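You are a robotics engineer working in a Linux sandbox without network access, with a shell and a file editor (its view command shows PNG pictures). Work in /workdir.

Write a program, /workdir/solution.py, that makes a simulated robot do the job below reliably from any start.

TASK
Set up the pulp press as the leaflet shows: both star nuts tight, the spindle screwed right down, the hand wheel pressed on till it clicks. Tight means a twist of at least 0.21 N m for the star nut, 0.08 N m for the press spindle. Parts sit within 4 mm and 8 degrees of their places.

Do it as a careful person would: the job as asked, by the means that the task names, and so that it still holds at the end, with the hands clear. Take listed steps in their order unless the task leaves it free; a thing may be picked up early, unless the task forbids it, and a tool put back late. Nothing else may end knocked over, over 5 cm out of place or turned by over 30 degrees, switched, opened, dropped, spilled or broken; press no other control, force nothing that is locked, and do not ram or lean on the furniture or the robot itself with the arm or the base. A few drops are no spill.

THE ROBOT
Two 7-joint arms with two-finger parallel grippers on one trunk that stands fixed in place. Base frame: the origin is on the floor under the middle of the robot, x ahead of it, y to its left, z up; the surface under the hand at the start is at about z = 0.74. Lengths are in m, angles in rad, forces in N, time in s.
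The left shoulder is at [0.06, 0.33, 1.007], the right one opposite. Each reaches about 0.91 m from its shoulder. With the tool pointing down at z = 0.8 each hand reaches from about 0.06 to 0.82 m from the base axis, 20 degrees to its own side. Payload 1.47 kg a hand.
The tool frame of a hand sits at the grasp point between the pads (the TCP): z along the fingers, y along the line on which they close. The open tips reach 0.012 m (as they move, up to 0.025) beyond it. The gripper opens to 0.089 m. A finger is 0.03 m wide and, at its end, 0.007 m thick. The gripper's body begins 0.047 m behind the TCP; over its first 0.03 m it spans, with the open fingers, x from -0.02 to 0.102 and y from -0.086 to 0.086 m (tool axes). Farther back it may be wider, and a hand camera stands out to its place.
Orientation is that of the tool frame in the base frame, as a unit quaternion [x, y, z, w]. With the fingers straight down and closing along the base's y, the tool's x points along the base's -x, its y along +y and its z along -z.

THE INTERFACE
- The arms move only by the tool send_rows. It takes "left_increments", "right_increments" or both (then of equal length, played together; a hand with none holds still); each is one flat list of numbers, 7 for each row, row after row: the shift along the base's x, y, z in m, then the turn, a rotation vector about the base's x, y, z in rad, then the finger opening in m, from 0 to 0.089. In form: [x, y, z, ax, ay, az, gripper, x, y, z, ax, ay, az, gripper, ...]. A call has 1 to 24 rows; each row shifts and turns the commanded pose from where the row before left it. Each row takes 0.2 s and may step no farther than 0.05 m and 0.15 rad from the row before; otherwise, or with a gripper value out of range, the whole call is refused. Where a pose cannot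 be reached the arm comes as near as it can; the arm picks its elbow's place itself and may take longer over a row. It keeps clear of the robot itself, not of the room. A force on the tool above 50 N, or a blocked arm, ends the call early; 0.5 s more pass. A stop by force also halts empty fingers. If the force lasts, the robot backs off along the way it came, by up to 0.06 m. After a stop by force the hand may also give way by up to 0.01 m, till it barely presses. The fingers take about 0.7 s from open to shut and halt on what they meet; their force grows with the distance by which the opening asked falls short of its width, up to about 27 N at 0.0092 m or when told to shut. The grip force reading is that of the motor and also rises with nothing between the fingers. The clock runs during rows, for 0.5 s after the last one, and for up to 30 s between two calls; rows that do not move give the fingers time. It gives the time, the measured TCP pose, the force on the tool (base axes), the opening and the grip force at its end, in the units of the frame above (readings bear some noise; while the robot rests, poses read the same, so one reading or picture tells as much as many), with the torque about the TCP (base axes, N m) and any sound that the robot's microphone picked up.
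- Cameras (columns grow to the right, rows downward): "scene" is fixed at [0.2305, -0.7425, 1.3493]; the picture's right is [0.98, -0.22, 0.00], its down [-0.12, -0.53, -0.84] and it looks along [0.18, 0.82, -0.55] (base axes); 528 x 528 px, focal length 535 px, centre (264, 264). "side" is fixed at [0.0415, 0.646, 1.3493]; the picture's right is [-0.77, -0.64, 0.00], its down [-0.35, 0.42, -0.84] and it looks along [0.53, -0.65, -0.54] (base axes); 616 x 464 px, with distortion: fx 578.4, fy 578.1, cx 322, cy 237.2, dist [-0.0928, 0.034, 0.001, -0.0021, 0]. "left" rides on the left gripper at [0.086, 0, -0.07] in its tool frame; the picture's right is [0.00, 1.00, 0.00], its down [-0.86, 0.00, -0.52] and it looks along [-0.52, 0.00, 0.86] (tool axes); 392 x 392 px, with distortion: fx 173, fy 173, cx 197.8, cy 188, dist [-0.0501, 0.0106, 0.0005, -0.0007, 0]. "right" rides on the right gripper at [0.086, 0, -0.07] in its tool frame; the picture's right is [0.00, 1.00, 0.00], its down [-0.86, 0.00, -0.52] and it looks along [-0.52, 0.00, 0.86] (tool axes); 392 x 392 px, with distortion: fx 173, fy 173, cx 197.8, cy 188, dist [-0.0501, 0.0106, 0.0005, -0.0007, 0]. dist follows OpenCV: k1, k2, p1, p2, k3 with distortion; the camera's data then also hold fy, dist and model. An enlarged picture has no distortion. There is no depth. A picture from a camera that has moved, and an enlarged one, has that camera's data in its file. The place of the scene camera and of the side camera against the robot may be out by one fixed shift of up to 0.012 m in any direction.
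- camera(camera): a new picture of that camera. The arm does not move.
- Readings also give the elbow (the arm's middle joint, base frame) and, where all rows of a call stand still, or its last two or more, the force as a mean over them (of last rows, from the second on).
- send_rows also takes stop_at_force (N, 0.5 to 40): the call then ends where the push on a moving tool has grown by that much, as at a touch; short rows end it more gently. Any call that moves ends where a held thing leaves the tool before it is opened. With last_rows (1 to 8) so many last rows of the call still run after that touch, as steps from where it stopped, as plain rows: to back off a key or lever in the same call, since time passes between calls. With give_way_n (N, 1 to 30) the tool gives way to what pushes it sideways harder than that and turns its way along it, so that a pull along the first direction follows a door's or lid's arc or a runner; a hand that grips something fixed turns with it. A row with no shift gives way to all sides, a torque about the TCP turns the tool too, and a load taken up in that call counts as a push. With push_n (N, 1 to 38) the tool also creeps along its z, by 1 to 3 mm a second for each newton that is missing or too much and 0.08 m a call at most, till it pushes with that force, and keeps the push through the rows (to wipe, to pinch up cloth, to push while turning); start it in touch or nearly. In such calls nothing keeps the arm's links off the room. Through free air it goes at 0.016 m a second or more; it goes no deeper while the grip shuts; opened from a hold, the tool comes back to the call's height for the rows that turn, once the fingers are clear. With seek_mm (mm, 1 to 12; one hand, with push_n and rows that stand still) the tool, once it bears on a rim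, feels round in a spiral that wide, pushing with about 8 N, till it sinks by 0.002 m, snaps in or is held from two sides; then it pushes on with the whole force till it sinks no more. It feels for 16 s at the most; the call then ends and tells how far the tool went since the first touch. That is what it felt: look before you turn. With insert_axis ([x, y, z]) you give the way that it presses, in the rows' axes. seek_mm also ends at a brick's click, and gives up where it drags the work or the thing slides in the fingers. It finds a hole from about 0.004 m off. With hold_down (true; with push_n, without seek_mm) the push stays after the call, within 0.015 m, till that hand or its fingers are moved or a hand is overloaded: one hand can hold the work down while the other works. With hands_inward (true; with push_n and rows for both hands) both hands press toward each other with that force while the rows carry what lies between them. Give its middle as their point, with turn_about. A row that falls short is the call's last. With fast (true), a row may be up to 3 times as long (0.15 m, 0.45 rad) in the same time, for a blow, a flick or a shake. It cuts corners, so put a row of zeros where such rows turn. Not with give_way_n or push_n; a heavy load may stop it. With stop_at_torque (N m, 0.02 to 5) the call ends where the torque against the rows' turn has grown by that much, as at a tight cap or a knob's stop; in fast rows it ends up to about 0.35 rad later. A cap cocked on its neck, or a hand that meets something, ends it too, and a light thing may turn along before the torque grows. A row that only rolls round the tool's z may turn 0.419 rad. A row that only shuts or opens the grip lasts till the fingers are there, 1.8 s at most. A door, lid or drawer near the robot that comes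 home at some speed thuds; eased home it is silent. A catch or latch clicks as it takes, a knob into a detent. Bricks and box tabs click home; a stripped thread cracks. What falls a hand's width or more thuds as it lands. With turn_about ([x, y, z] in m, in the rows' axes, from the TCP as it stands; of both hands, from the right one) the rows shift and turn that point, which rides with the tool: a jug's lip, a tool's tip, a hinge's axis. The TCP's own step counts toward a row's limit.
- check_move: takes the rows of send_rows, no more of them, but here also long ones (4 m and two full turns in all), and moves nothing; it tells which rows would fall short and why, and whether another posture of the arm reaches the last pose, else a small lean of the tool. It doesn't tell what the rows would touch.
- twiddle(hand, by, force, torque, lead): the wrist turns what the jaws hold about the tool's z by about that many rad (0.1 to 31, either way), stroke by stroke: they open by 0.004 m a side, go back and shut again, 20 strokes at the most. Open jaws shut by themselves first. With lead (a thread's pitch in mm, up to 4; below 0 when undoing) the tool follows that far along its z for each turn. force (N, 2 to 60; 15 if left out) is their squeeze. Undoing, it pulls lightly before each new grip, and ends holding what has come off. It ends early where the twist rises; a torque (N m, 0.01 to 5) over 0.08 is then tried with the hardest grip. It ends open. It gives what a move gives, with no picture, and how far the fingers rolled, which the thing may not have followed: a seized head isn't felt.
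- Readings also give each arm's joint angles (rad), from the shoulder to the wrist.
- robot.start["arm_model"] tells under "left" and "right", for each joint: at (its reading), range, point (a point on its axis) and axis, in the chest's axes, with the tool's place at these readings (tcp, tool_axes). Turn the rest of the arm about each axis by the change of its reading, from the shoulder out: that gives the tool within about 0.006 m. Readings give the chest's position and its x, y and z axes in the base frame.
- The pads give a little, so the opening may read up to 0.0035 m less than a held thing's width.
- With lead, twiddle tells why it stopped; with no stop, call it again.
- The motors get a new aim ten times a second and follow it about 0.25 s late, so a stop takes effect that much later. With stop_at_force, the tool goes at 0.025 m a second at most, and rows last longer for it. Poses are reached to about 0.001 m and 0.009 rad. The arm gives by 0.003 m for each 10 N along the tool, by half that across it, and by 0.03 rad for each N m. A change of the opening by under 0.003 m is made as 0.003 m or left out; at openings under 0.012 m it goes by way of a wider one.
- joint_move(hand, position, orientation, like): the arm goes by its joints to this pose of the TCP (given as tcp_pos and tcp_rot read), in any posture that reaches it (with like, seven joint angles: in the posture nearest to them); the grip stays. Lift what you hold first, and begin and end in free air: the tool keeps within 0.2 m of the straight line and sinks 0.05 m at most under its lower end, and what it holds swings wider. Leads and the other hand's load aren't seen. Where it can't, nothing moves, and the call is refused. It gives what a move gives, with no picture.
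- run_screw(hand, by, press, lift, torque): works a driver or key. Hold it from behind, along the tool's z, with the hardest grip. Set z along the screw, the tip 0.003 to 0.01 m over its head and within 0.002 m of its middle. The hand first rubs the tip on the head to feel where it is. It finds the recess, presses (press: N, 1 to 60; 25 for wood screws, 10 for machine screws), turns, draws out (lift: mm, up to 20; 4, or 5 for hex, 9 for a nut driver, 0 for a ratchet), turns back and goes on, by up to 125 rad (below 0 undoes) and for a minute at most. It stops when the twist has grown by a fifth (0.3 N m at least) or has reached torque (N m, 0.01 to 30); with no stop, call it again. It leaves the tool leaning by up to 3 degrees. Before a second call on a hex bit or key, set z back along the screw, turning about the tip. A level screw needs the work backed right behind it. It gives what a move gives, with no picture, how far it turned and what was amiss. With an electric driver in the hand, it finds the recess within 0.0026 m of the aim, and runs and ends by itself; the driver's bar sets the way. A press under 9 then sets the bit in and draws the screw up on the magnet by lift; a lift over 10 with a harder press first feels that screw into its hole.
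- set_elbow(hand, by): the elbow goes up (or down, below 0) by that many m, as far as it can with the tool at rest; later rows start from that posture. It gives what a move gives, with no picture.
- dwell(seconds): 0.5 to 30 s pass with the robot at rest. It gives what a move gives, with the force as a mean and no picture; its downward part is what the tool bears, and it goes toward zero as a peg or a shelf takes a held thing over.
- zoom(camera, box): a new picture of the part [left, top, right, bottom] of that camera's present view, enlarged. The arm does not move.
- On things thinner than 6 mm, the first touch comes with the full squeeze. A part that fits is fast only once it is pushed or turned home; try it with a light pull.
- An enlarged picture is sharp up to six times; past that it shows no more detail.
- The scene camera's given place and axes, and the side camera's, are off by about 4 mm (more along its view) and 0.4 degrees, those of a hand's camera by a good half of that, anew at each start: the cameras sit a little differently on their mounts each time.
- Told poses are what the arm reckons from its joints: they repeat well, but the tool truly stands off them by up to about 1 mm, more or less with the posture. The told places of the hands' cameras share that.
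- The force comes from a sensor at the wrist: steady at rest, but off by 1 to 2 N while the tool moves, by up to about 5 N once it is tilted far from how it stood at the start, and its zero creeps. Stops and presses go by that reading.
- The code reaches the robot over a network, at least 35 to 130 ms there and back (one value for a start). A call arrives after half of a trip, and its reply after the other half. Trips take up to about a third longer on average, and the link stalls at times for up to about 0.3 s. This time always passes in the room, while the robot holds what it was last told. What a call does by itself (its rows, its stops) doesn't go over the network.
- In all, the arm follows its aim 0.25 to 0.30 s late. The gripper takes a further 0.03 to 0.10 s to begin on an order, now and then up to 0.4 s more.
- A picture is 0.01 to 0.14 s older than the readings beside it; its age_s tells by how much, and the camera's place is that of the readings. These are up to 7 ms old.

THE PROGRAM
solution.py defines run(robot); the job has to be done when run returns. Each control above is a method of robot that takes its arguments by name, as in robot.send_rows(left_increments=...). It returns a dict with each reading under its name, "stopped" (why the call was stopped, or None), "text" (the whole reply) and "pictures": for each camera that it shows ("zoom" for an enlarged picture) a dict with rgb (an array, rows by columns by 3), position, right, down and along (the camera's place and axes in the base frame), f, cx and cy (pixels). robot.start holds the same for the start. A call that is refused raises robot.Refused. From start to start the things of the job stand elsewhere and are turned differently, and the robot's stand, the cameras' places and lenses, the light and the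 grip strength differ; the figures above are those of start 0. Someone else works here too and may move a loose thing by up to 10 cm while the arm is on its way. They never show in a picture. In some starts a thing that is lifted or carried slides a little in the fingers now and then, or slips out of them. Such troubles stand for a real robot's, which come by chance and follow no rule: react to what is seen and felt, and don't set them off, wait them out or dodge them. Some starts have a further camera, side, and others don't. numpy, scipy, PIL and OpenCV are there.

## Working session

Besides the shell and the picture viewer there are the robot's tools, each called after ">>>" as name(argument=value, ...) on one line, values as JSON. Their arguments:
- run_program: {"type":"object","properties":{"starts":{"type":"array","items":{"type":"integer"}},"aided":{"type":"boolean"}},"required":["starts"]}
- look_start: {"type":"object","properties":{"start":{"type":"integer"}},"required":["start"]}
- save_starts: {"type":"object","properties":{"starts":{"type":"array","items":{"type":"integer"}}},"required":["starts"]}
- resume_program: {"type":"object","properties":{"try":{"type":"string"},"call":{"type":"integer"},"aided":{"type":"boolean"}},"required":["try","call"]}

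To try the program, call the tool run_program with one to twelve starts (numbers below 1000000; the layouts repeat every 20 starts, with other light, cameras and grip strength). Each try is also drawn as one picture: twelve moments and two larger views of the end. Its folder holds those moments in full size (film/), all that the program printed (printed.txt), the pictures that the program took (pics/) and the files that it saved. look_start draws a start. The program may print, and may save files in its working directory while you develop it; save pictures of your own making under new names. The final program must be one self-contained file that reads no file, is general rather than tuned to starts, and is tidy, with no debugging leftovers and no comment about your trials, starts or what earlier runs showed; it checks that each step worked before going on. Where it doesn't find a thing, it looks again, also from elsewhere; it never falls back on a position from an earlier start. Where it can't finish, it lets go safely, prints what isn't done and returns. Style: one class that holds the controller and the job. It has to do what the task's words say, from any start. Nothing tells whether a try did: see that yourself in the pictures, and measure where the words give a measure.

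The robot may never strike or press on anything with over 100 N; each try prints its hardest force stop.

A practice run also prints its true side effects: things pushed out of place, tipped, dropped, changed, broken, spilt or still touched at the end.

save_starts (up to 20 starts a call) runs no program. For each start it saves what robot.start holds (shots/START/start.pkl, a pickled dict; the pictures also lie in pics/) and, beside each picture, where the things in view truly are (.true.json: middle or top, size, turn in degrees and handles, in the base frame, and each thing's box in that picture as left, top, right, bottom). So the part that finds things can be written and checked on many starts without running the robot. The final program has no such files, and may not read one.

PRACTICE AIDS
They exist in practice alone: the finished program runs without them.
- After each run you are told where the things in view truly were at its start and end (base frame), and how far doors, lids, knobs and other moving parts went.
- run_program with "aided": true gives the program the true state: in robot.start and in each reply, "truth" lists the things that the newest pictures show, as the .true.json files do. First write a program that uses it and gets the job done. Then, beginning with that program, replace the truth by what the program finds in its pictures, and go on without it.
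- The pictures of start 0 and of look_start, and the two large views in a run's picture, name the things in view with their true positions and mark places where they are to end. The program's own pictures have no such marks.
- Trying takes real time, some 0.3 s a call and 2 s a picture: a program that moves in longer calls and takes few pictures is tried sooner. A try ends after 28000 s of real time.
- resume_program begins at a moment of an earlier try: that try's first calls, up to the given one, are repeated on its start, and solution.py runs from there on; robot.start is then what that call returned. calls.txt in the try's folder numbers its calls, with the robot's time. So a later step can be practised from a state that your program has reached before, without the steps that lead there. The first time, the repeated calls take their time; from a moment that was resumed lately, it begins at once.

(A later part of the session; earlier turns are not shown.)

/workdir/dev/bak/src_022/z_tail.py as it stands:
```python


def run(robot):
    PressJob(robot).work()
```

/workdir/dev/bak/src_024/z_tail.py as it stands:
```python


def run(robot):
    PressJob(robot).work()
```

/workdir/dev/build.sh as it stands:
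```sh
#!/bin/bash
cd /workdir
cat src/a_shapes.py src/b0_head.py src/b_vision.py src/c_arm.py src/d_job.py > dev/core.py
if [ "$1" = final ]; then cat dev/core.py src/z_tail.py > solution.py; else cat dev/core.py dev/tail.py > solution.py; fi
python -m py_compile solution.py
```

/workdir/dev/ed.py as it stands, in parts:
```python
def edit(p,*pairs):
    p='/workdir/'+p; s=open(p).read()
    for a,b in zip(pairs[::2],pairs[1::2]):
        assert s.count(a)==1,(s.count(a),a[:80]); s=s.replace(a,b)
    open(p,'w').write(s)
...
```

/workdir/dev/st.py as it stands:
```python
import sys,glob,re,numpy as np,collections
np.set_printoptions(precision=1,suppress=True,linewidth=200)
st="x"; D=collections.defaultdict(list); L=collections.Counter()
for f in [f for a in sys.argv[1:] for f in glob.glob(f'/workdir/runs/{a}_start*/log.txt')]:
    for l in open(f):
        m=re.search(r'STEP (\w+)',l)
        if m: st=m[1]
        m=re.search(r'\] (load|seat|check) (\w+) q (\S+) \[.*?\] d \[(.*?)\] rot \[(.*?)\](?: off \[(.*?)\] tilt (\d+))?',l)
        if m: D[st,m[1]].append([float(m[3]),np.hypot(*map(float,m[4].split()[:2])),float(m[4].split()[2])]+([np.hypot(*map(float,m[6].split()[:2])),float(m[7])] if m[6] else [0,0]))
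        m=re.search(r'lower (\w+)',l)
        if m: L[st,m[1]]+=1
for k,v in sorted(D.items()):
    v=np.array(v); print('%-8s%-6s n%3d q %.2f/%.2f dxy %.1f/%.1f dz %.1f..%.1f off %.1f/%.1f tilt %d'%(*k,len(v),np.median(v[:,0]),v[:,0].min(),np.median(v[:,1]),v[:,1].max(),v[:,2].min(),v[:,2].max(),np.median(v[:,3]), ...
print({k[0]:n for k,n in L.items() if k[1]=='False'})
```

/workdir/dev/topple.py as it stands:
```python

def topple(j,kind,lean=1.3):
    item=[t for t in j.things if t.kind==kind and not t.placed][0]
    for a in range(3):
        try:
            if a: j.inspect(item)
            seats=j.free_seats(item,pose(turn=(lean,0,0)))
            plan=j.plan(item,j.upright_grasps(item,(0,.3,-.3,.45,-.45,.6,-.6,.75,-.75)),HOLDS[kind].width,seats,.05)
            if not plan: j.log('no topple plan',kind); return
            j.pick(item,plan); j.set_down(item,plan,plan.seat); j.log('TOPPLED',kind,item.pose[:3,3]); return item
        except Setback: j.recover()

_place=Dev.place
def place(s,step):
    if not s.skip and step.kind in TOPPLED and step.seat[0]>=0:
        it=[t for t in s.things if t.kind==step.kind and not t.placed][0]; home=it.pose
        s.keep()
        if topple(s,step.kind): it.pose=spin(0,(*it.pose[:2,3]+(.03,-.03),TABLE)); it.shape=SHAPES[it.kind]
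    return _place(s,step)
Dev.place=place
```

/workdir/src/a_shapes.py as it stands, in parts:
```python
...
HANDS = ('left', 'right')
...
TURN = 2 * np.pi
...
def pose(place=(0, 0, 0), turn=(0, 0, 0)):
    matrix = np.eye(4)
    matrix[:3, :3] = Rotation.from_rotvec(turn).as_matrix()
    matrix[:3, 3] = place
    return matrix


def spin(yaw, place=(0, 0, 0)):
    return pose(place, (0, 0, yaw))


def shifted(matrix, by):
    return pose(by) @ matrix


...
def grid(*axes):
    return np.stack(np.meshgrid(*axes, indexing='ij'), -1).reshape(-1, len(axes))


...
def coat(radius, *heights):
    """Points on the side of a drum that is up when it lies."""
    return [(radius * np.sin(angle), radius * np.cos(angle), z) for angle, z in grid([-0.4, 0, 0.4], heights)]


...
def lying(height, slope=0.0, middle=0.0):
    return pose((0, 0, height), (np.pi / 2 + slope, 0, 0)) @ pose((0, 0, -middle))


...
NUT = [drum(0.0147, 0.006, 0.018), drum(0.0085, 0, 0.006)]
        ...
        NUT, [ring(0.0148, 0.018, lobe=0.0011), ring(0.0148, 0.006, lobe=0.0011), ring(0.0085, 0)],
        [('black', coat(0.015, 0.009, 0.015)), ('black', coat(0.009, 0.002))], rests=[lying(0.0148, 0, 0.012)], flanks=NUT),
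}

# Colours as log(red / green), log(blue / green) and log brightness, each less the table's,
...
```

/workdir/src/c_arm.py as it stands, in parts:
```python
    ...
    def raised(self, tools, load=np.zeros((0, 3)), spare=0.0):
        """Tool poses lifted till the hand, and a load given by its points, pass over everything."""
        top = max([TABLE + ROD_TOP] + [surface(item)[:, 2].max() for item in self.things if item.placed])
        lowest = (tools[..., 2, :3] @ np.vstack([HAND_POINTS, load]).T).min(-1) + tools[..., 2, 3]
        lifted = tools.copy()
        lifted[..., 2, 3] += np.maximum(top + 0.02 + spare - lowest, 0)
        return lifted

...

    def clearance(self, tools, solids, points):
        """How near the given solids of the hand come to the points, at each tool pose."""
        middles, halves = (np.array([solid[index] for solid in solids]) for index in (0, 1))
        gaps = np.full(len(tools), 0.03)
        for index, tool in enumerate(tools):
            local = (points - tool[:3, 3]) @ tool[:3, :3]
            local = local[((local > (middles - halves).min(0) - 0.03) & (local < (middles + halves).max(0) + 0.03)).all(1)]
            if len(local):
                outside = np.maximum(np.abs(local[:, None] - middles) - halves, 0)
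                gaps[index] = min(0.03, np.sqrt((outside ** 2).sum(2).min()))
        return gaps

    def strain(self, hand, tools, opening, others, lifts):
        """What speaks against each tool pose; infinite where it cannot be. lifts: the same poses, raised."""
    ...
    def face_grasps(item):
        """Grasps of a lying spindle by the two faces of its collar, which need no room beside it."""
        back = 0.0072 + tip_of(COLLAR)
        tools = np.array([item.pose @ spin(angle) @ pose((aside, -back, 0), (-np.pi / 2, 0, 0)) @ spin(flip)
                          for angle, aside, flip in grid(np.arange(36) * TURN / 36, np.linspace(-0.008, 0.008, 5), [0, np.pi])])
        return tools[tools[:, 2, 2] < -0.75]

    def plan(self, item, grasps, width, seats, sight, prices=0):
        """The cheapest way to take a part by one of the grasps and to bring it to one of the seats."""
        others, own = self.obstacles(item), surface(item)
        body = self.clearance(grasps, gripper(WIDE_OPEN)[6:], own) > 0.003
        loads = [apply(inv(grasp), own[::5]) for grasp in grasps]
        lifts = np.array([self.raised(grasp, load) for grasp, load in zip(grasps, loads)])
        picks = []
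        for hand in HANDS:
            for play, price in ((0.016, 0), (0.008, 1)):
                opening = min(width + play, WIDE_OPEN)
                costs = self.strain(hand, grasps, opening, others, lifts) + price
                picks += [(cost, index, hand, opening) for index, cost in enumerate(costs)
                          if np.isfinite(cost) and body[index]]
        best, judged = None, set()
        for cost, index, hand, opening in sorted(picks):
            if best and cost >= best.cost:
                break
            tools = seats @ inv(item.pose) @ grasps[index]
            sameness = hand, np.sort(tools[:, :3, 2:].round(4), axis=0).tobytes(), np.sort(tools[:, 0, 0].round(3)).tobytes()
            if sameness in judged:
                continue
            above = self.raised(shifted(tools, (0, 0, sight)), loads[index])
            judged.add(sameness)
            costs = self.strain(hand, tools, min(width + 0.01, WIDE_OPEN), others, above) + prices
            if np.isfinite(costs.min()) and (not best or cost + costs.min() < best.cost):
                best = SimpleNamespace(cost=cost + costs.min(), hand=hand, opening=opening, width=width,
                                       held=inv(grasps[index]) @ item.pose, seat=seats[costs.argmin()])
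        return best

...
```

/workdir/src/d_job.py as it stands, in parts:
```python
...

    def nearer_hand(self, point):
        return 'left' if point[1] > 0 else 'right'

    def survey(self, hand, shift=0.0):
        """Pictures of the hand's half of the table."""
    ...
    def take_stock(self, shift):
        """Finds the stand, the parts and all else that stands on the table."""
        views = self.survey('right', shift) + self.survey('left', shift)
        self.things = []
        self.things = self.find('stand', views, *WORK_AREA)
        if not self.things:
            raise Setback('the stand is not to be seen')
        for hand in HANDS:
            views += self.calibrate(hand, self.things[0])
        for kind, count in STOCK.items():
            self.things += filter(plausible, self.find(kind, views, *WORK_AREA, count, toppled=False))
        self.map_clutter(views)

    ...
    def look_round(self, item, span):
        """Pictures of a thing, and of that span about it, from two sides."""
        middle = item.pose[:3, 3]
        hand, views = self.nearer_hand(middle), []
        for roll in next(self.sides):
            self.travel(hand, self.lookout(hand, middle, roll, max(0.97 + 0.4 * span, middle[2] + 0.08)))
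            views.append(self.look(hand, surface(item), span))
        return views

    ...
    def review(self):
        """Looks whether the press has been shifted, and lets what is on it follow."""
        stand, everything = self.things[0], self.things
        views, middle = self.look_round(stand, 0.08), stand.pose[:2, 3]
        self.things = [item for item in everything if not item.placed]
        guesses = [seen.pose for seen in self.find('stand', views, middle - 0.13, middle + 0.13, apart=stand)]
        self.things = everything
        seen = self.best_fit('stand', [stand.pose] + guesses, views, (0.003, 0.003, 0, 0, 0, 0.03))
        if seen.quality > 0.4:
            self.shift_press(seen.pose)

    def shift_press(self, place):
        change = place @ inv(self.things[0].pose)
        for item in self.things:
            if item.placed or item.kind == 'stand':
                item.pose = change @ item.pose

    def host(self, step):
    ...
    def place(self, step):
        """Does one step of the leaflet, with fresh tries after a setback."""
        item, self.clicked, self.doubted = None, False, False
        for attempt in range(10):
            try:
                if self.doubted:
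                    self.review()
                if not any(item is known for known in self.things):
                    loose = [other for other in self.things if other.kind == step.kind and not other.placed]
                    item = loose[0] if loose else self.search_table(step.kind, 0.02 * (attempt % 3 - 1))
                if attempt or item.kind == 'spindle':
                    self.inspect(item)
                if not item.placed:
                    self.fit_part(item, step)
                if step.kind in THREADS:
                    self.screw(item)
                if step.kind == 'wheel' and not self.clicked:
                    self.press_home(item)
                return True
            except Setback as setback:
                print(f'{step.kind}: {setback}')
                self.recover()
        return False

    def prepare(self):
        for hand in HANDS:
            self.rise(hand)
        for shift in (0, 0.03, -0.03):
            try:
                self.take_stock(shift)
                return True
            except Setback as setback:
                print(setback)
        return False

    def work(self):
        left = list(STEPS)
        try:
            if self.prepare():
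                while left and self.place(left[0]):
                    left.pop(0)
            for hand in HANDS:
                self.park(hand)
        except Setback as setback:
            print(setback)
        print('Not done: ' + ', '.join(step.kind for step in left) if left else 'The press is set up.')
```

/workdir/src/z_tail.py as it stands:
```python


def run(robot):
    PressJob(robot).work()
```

```bash
cd /workdir && cp -r src dev/bak/src_025; sed -n '/STEP pan/,/STEP basket/p' runs/025_start30/log.txt; ls runs/025_start30 | head -80; python dev/st.py 025; cat runs/025_start30/printed.txt
```

```text
[107 178] STEP pan
[107 178] PICK pan left w 0.0047 tilt 9 9 cost 5.6 [0.4736 0.2198 0.74  ] -> [0.4324 0.0721 0.79  ]
[112 184] last pan q 0.90 [0.4735 0.2201 0.74  ] d [-0.1  0.4  0. ] rot [0.  0.  0.2] off [-1.2 -0.1  0. ] tilt 0
[117 192]   width 0.0051
[123 204] load pan q 0.64 [0.4336 0.0728 0.8408] d [0.8 0.8 0.2] rot [-0.4 -0.3  0. ] off [-0.4 -1.  -1.2] tilt 0
[124 204] seat stand q 0.91 [0.4308 0.0723 0.74  ] d [-1.6  0.2  0. ] rot [0.  0.  0.4] off [-1.2  0.5  0. ] tilt 0
[127 208]     send_rows {'stop_at_force': 7} ["stopped in row 7 (left hand): 
[127 208] lower True [] miss [ 1.5 -0.7  0.7] F [-0.3, 0.6, 1.3]
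[135 218] check pan q 0.91 [0.4315 0.0716 0.7937] d [ 0.7 -0.7  3.7] rot [-3.6 -1.   1.8] off [-1.2 -0.4  0.6] tilt 4
[135 218] SETBACK the pan does not sit as it should
[145 230] look pan q 0.87 [0.4316 0.0713 0.7937] d [0. 0. 0.] rot [0. 0. 0.] off [-1.3 -0.7  0.6] tilt 4
[145 230] PICK pan left w 0.0047 tilt 4 0 cost 0.3 [0.4316 0.0713 0.7937] -> [0.4324 0.0721 0.79  ]
[150 236] last pan q 0.84 [0.4319 0.0714 0.7937] d [0.3 0.1 0. ] rot [ 0.   0.  -0.8] off [-1.2 -0.7  0.6] tilt 4
[155 244]   width 0.0051
[160 248] load pan q 0.77 [0.4321 0.0721 0.8387] d [-0.4  0.3 -0.6] rot [-0.1  0.1 -0.5] off [-1.9 -0.8 -0.3] tilt 1
[161 248] seat stand q 0.86 [0.4313 0.0722 0.74  ] d [-1.1  0.1  0. ] rot [0. 0. 0.] off [-0.9  0.4  0. ] tilt 0
[164 254]     send_rows {'stop_at_force': 7} ["stopped in row 6 (left hand): 
[164 254] lower True [] miss [1.3 0.1 0.5] F [-0.1, 0.5, 1.6]
[172 264] check pan q 0.88 [0.4323 0.0726 0.7934] d [1.  0.4 3.4] rot [-3.5 -0.9  0.5] off [-1.8 -0.5  0.3] tilt 4
[172 264] SETBACK the pan does not sit as it should
[182 276] look pan q 0.83 [0.4321 0.0725 0.7934] d [0. 0. 0.] rot [0. 0. 0.] off [-1.5 -0.5  0.3] tilt 4
[182 276] PICK pan left w 0.0047 tilt 4 0 cost 0.3 [0.4321 0.0725 0.7934] -> [0.4324 0.0721 0.79  ]
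[187 283] last pan q 0.88 [0.4327 0.0724 0.7934] d [ 0.6 -0.1  0. ] rot [ 0.   0.  -0.2] off [-0.9 -0.6  0.3] tilt 4
[192 290]   width 0.0051
[197 295] load pan q 0.76 [0.431  0.072  0.8384] d [-0.9  0.2 -1.8] rot [ 0.1  0.5 -0.2] off [-1.1 -0.9 -0.7] tilt 1
[198 295] seat stand q 0.87 [0.4312 0.0723 0.74  ] d [-1.2  0.2  0. ] rot [0. 0. 0.] off [-1.  -0.5  0. ] tilt 0
[201 300] lower True [] miss [ 0.4 -0.2 -1.7] F [-0.3, 0.9, 3.8]
[209 310] check pan q 0.88 [0.4318 0.0729 0.7902] d [0.6 0.6 0.2] rot [ 0.   0.2 -1.7] off [-1.6 -0.   0.2] tilt 0
[209 310] STEP basket
calls.txt
f0084_last_cup.jpg
f0095_load_cup.jpg
f0096_seat_stand.jpg
f0102_check_cup.jpg
f0107_check_cup.jpg
f0112_last_pan.jpg
f0123_load_pan.jpg
f0124_seat_stand.jpg
f0130_check_pan.jpg
f0135_check_pan.jpg
f0140_look_pan.jpg
f0145_look_pan.jpg
f0150_last_pan.jpg
f0160_load_pan.jpg
f0161_seat_stand.jpg
f0167_check_pan.jpg
f0172_check_pan.jpg
f0177_look_pan.jpg
f0182_look_pan.jpg
f0187_last_pan.jpg
f0197_load_pan.jpg
f0198_seat_stand.jpg
f0204_check_pan.jpg
f0209_check_pan.jpg
f0214_last_basket.jpg
f0224_load_basket.jpg
f0225_seat_pan.jpg
f0231_check_basket.jpg
f0236_check_basket.jpg
f0241_last_plate.jpg
f0251_load_plate.jpg
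f0252_seat_basket.jpg
f0258_check_plate.jpg
f0263_check_plate.jpg
f0269_last_column.jpg
f0279_load_column.jpg
f0280_seat_rods.jpg
f0287_check_column.jpg
f0292_check_column.jpg
f0297_last_column.jpg
f0308_load_column.jpg
f0309_seat_rods.jpg
f0316_check_column.jpg
f0321_check_column.jpg
f0327_last_beam.jpg
f0337_load_beam.jpg
f0338_seat_rods.jpg
f0347_check_beam.jpg
f0352_check_beam.jpg
f0358_last_nut.jpg
f0368_load_nut.jpg
f0369_seat_rods.jpg
f0375_check_nut.jpg
f0380_check_nut.jpg
f0464_last_nut.jpg
f0474_load_nut.jpg
f0475_seat_rods.jpg
f0482_load_nut.jpg
f0483_seat_rods.jpg
f0491_check_nut.jpg
f0496_check_nut.jpg
f0579_look_spindle.jpg
f0584_look_spindle.jpg
f0589_last_spindle.jpg
f0600_load_spindle.jpg
f0601_seat_beam.jpg
f0608_check_spindle.jpg
f0613_check_spindle.jpg
f0697_last_wheel.jpg
f0708_load_wheel.jpg
f0709_seat_spindle.jpg
f0715_check_wheel.jpg
f0720_check_wheel.jpg
film
film.png
log.txt
pics
printed.txt
solution.py
basket  check  n  8 q 0.98/0.95 dxy 1.3/1.8 dz 0.1..0.5 off 0.6/1.5 tilt 0
basket  load   n  9 q 0.95/0.93 dxy 0.3/0.7 dz -3.3..1.3 off 0.9/1.5 tilt 1
basket  seat   n  9 q 0.88/0.81 dxy 0.4/0.6 dz 0.0..0.0 off 0.9/2.1 tilt 0
beam    check  n  8 q 0.90/0.87 dxy 0.6/1.2 dz 0.1..0.7 off 0.8/1.5 tilt 0
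beam    load   n  8 q 0.94/0.91 dxy 0.6/1.2 dz 0.1..1.1 off 0.7/1.3 tilt 1
beam    seat   n  8 q 0.78/0.70 dxy 1.4/2.2 dz 0.0..0.0 off 1.1/1.9 tilt 0
column  check  n 16 q 0.93/0.89 dxy 0.5/1.0 dz -0.2..0.6 off 1.0/1.8 tilt 0
column  load   n 16 q 0.85/0.63 dxy 0.4/1.0 dz -0.7..0.5 off 1.1/2.2 tilt 1
column  seat   n 16 q 0.93/0.80 dxy 0.2/1.7 dz 0.0..0.0 off 0.9/1.8 tilt 0
cup     check  n  8 q 0.84/0.77 dxy 1.2/2.3 dz -0.3..1.5 off 0.9/1.6 tilt 0
cup     load   n  8 q 0.80/0.76 dxy 0.6/1.1 dz -0.3..1.6 off 1.1/1.6 tilt 2
cup     seat   n  8 q 0.93/0.84 dxy 1.4/2.5 dz 0.0..0.0 off 0.8/1.8 tilt 0
nut     check  n 16 q 0.98/0.94 dxy 0.3/0.5 dz -0.2..0.9 off 0.9/1.8 tilt 0
nut     load   n 18 q 0.98/0.91 dxy 0.6/1.2 dz -1.5..1.1 off 0.9/2.0 tilt 1
nut     seat   n 18 q 0.86/0.76 dxy 0.5/1.4 dz 0.0..0.0 off 0.9/2.4 tilt 0
pan     check  n 10 q 0.88/0.84 dxy 1.1/1.3 dz -0.4..3.7 off 1.0/1.9 tilt 4
pan     load   n 10 q 0.74/0.63 dxy 1.0/2.1 dz -7.6..1.0 off 1.5/2.1 tilt 2
pan     seat   n 10 q 0.80/0.71 dxy 1.4/2.0 dz 0.0..0.0 off 1.0/1.3 tilt 0
plate   check  n  8 q 0.92/0.86 dxy 0.9/2.2 dz 0.3..1.2 off 0.8/1.6 tilt 0
plate   load   n  9 q 0.89/0.80 dxy 0.4/1.1 dz -5.0..1.2 off 1.2/2.1 tilt 1
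plate   seat   n  9 q 0.95/0.89 dxy 0.2/1.7 dz 0.0..0.0 off 0.7/1.8 tilt 0
spindle check  n  8 q 0.89/0.80 dxy 0.6/0.9 dz 0.2..1.2 off 1.3/1.6 tilt 0
spindle load   n 10 q 0.84/0.75 dxy 0.7/0.9 dz -1.5..1.8 off 1.8/2.2 tilt 10
spindle seat   n 10 q 0.97/0.92 dxy 0.9/1.6 dz 0.0..0.0 off 1.3/1.9 tilt 0
wheel   check  n  8 q 0.97/0.96 dxy 0.5/0.6 dz 1.0..1.8 off 1.0/1.7 tilt 0
wheel   load   n  8 q 0.99/0.97 dxy 1.0/1.7 dz 0.6..1.2 off 0.9/1.8 tilt 0
wheel   seat   n  8 q 0.89/0.86 dxy 0.3/2.2 dz 0.0..0.0 off 1.1/1.7 tilt 0
{'spindle': 2, 'nut': 2, 'basket': 1, 'plate': 1}
pan: the pan does not sit as it should
pan: the pan does not sit as it should
The press is set up.
```

```bash
cd /workdir && grep -h tighten runs/025_start*/log.txt | cut -c1-200
```

```text
[423 650] tighten True [-0.0, 0.04, 0.01, 0.05, 0.22, 0.35, 0.37, 0.46, 0.4] 0.0308
[438 665] tighten True [-0.0, 0.45, 0.38, 0.38, 0.28, 0.25, 0.13, 0.14, 0.38, 0.54, 0.58] 0.0311
[529 812] tighten True [0.01, 0.3, 0.39, 0.43, 0.48] 0.0311
[538 820] tighten True [0.01, 0.23, 0.17, 0.41, 0.44] 0.0308
[656 1045] tighten True [0.01, 0.11, 0.12, 0.13, 0.13, 0.14, 0.16, 0.23, 0.32] 0.028
[392 598] tighten True [-0.0, 0.2, 0.28, 0.2, 0.37, 0.46, 0.49] 0.031
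[404 610] tighten True [-0.0, 0.4, 0.32, 0.31, 0.08, 0.24, 0.43, 0.57] 0.031
[492 750] tighten True [0.01, 0.48, 0.56] 0.0313
[499 757] tighten True [0.01, 0.43, 0.46] 0.031
[648 1044] tighten True [0.02, 0.12, 0.12, 0.12, 0.15, 0.16, 0.15, 0.14, 0.54, 0.39] 0.0281
[406 626] tighten True [0.05, 0.18, 0.34, 0.29, 0.47, 0.53] 0.0312
[416 636] tighten True [0.04, 0.34, 0.26, 0.16, 0.45, 0.56] 0.0308
[510 779] tighten True [0.03, 0.25, 0.27, 0.25, 0.16, 0.33, 0.4, 0.44, 0.48] 0.0308
[517 786] tighten True [0.04, 0.58, 0.42] 0.0312
[633 1004] tighten True [0.05, 0.15, 0.16, 0.18, 0.2, 0.18, 0.19, 0.37, 0.32] 0.028
[377 573] tighten True [0.0, 0.19, 0.25, -0.02, 0.28, 0.41, 0.36, 0.47, 0.38, 0.34, 0.31, 0.2, 0.18, 0.4, 0.5] 0.0308
[389 585] tighten True [0.01, 0.35, 0.32, 0.21, 0.26, 0.36, 0.58, 0.69] 0.0311
[484 731] tighten True [0.01, 0.1, 0.15, 0.19, 0.14, 0.33, 0.19, 0.38, 0.48, 0.53] 0.0308
[491 737] tighten True [0.01, 0.52, 0.56] 0.0311
[608 962] tighten True [0.01, 0.12, 0.13, 0.15, 0.15, 0.16, 0.15, 0.41, 0.47] 0.0276
[374 591] tighten True [-0.01, 0.04, 0.12, 0.23, 0.26, 0.34, 0.38, 0.47] 0.0308
[388 603] tighten True [-0.0, 0.41, 0.34, 0.28, 0.27, 0.12, 0.14, 0.37, 0.51, 0.56] 0.0312
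[477 746] tighten True [0.01, 0.34, 0.43, 0.39] 0.0308
[487 755] tighten True [-0.01, 0.15, 0.25, 0.27, 0.5, 0.52] 0.0308
[645 1068] tighten True [-0.0, 0.08, 0.11, 0.13, 0.13, 0.12, 0.14, 0.14, 0.39, 0.35] 0.028
[371 585] tighten True [0.02, 0.13, 0.14, 0.19, 0.26, 0.27, 0.3, 0.31, 0.41, 0.51] 0.0308
[378 592] tighten True [0.01, 0.54, 0.56] 0.0308
[487 770] tighten True [0.02, 0.19, 0.29, 0.32, 0.29, 0.26, 0.17, 0.36, 0.4, 0.43] 0.0308
[494 777] tighten True [0.01, 0.49, 0.47] 0.0308
[639 1071] tighten True [0.02, 0.15, 0.16, 0.17, 0.18, 0.17, 0.4, 0.48] 0.0276
[443 677] tighten True [-0.01, 0.07, 0.2, 0.2, 0.17, 0.42, 0.45] 0.0308
[455 689] tighten True [-0.01, 0.35, 0.36, 0.26, 0.19, 0.11, 0.42, 0.49] 0.0308
[563 862] tighten True [0.0, 0.1, 0.12, 0.06, 0.25, 0.17, 0.27, 0.43, 0.33, 0.55, 0.46] 0.0308
[570 869] tighten True [0.01, 0.53, 0.59] 0.0308
[688 1108] tighten True [-0.02, 0.08, 0.1, 0.09, 0.12, 0.12, 0.13, 0.2, 0.25] 0.0276
[409 614] tighten True [-0.01, 0.14, 0.18, 0.22, 0.21, 0.15, 0.23, 0.31, 0.33, 0.43, 0.46] 0.0308
[417 622] tighten True [-0.01, 0.34, 0.48, 0.53] 0.0308
[511 770] tighten True [-0.02, 0.22, 0.28, 0.28, 0.32, 0.41, 0.46] 0.0308
[524 783] tighten True [-0.01, 0.35, 0.33, 0.28, 0.19, 0.14, 0.36, 0.51, 0.58] 0.0308
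[682 1083] tighten True [-0.02, 0.07, 0.08, 0.1, 0.11, 0.12, 0.12, 0.13, 0.28, 0.16] 0.0276
```

```bash
cd /workdir && dev/build.sh final && awk 'length>120{print FILENAME": "FNR": "length}' src/*.py; python -m pyflakes solution.py 2>&1 | head; python - <<'E'
import ast,re
s=open('/workdir/solution.py').read()
t=ast.parse(s)
names=[n.name for n in ast.walk(t) if isinstance(n,ast.FunctionDef)]
for n in t.body:
    if isinstance(n,ast.Assign):
        for x in ast.walk(n.targets[0]):
            if isinstance(x,ast.Name): names.append(x.id)
print([n for n in names if len(re.findall(r'\b'+n+r'\b',s))<2])
attrs=set(re.findall(r'self\.(\w+)',s)); print([a for a in attrs if len(re.findall(r'\b'+a+r'\b',s))<2])
E
cat dev/ed.py
```

```text
src/a_shapes.py: 291: 124
src/c_arm.py: 152: 123
src/c_arm.py: 215: 128
src/c_arm.py: 236: 125
src/c_arm.py: 267: 121
python3.13: No module named pyflakes
['run', '__init__']
[]
def edit(p,*pairs):
    p='/workdir/'+p; s=open(p).read()
    for a,b in zip(pairs[::2],pairs[1::2]):
        assert s.count(a)==1,(s.count(a),a[:80]); s=s.replace(a,b)
    open(p,'w').write(s)
def swap(p,name,text):
    import re
    p='/workdir/'+p; s=open(p).read()
    m=re.search(r'(    @staticmethod\n)?    def %s\(.*?(?=\n\n    (def |@|# ---)|\n*\Z)'%name,s,re.S); assert m,name
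    text=text.strip('\n')
    s=s[:m.start()]+text+s[m.end():] if text else s[:m.start()-2]+s[m.end():]
    open(p,'w').write(s)
```

View /workdir/runs/025_start30/film.png

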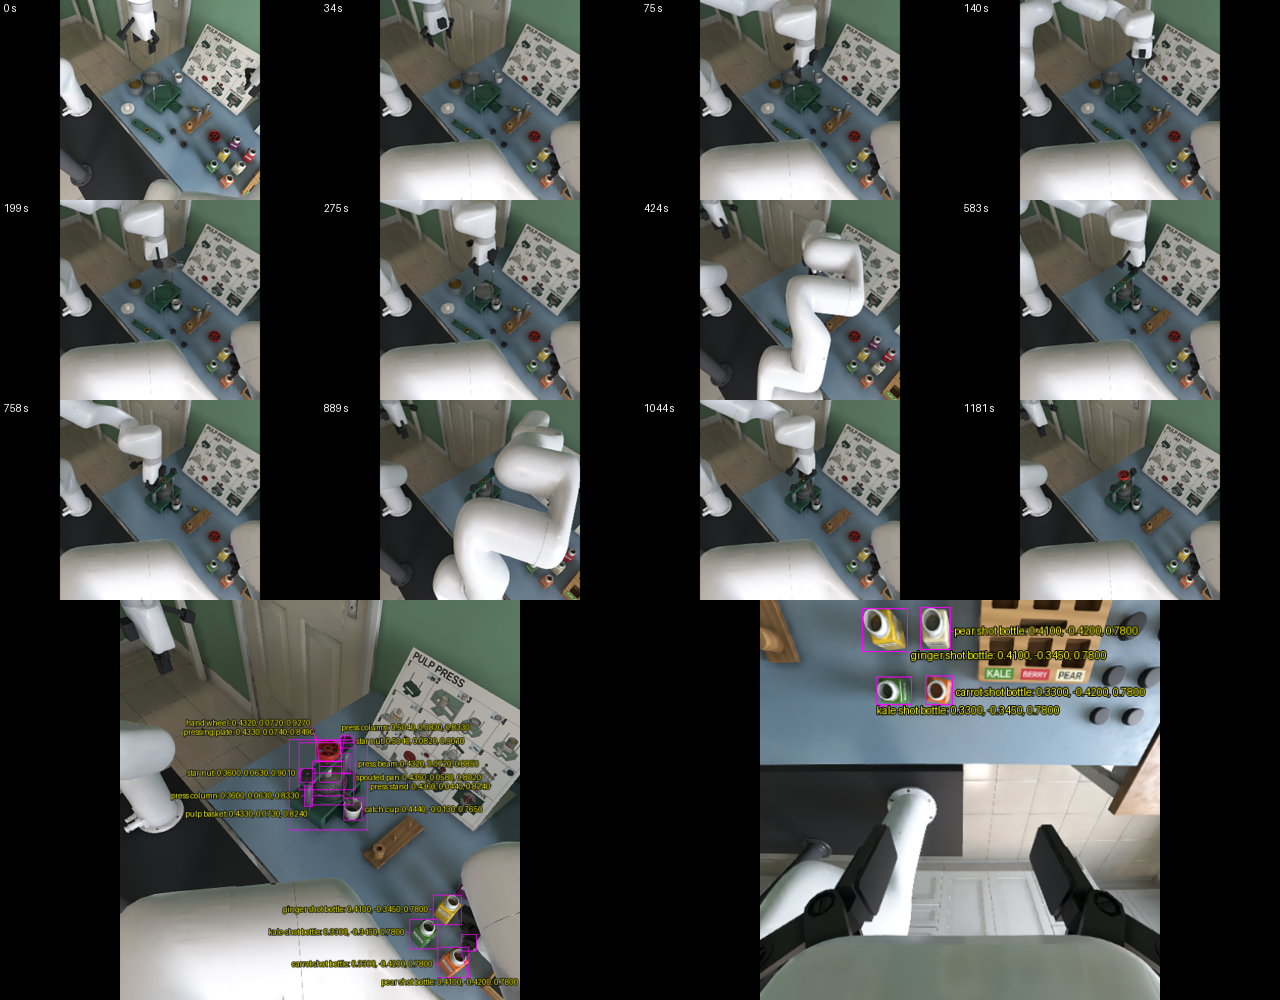

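```bash
cd /workdir/dev && cat > e7.py <<'E'
from ed import *
edit('src/a_shapes.py',
"""        [('black', coat(0.015, 0.009, 0.015)), ('black', coat(0.009, 0.002))], rests=[lying(0.0148, 0, 0.012)], flanks=NUT),
""",
"""        [('black', coat(0.015, 0.009, 0.015)), ('black', coat(0.009, 0.002))],
        rests=[lying(0.0148, 0, 0.012)], flanks=NUT),
""")
edit('src/c_arm.py',
"""        gaps = np.full(len(tools), 0.03)
""",
"""        low, high = (middles - halves).min(0) - 0.03, (middles + halves).max(0) + 0.03
        gaps = np.full(len(tools), 0.03)
""",
"""local[((local > (middles - halves).min(0) - 0.03) & (local < (middles + halves).max(0) + 0.03)).all(1)]""",
"""local[((local > low) & (local < high)).all(1)]""",
"""        tools = np.array([item.pose @ spin(angle) @ pose((aside, -back, 0), (-np.pi / 2, 0, 0)) @ spin(flip)
                          for angle, aside, flip in grid(np.arange(36) * TURN / 36, np.linspace(-0.008, 0.008, 5), [0, np.pi])])
""",
"""        choices = grid(np.arange(36) * TURN / 36, np.linspace(-0.008, 0.008, 5), [0, np.pi])
        tools = np.array([item.pose @ spin(angle) @ pose((aside, -back, 0), (-np.pi / 2, 0, 0)) @ spin(flip)
                          for angle, aside, flip in choices])
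""",
"""            sameness = hand, np.sort(tools[:, :3, 2:].round(4), axis=0).tobytes(), np.sort(tools[:, 0, 0].round(3)).tobytes()
""",
"""            sameness = (hand, np.sort(tools[:, :3, 2:].round(4), axis=0).tobytes(),
                        np.sort(tools[:, 0, 0].round(3)).tobytes())
""",
"""            for hand in HANDS:
                cost = self.strain(hand, shifted(tools, (0, 0, -travel)), hold.width + 0.012, others, self.raised(tools))
""",
"""            lowest, lifts = shifted(tools, (0, 0, -travel)), self.raised(tools)
            for hand in HANDS:
                cost = self.strain(hand, lowest, hold.width + 0.012, others, lifts)
""",
"""    def clearance(self, tools, solids, points):""",
"""    @staticmethod
    def clearance(tools, solids, points):""")
edit('src/d_job.py',
"""            self.shift_press(seen.pose)

    def shift_press(self, place):
        change = place @ inv(self.things[0].pose)
        for item in self.things:
            if item.placed or item.kind == 'stand':
                item.pose = change @ item.pose
""",
"""            change = seen.pose @ inv(stand.pose)
            for item in self.things:
                if item.placed or item is stand:
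                    item.pose = change @ item.pose
""",
"""    def nearer_hand(self, point):
        return 'left' if point[1] > 0 else 'right'

""","",
"hand, views = self.nearer_hand(middle), []","hand, views = 'left' if middle[1] > 0 else 'right', []",
"""    def prepare(self):
""","""    def prepare(self):
        \"\"\"Finds the things, looking again from other places if it has to.\"\"\"
""",
"""    def work(self):
""","""    def work(self):
        \"\"\"Does the steps in their order, takes the hands clear and tells what is left undone.\"\"\"
""")
E
python e7.py; cd ..; grep -n nearer_hand src/* dev/tail.py dev/topple.py; dev/build.sh final; awk 'length>120{print FILENAME": "FNR": "length}' solution.py; grep -n -B3 -A3 '# -------' solution.py | sed -n 1,200p | grep -A3 -B3 -- '------- \(seeing\|moving\|looking\)'; tail -8 solution.py
```

```text
416-                                                focal=picture['f'], size=min(picture['rgb'].shape[:2]),
417-                                                centre=np.array([picture['cx'], picture['cy']]))
418-
419:    # ------------------------------------------------------------ seeing
420-
421-    def make_view(self, hand, rgb, camera, focal, centre, tool, opening):
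422-        """A picture with its geometry, and a coarse copy with colours and edge directions."""
--
706-        cell = np.clip(np.round((points[..., :2] - MAP_CORNER) / MAP_CELL), 0, np.subtract(MAP_SIZE, 1)).astype(int)
707-        return self.clutter[cell[..., 0], cell[..., 1]]
708-
709:    # ------------------------------------------------------------ moving
710-
711-    def call(self, control, **arguments):
712-        try:
--
989-            raise Setback(f'there is no room to turn the {item.kind}')
990-        return best[1:]
991-
992:    # ------------------------------------------------------------ looking about
993-
994-    @staticmethod
995-    def camera_pose(picture):
                self.park(hand)
        except Setback as setback:
            print(setback)
        print('Not done: ' + ', '.join(step.kind for step in left) if left else 'The press is set up.')


def run(robot):
    PressJob(robot).work()
```

```bash
cd /workdir/dev && python - <<'E'
from ed import *
edit('src/d_job.py',
"""            except Setback as setback:
                print(f'{step.kind}: {setback}')""",
"""            except (Setback, ValueError) as setback:
                print(f'{step.kind}: {setback}')""",
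"""                return True
            except Setback as setback:
                print(setback)
        return False

    def work""",
"""                return True
            except (Setback, ValueError) as setback:
                print(setback)
        return False

    def work""")
E
cd ..; dev/build.sh final; md5sum solution.py; cp solution.py dev/bak/final_026.py; grep -n "open(\|pickle\|import os" solution.py
```

```text
bce2d12a014dd1b6cf6349b202ef660f  solution.py
```

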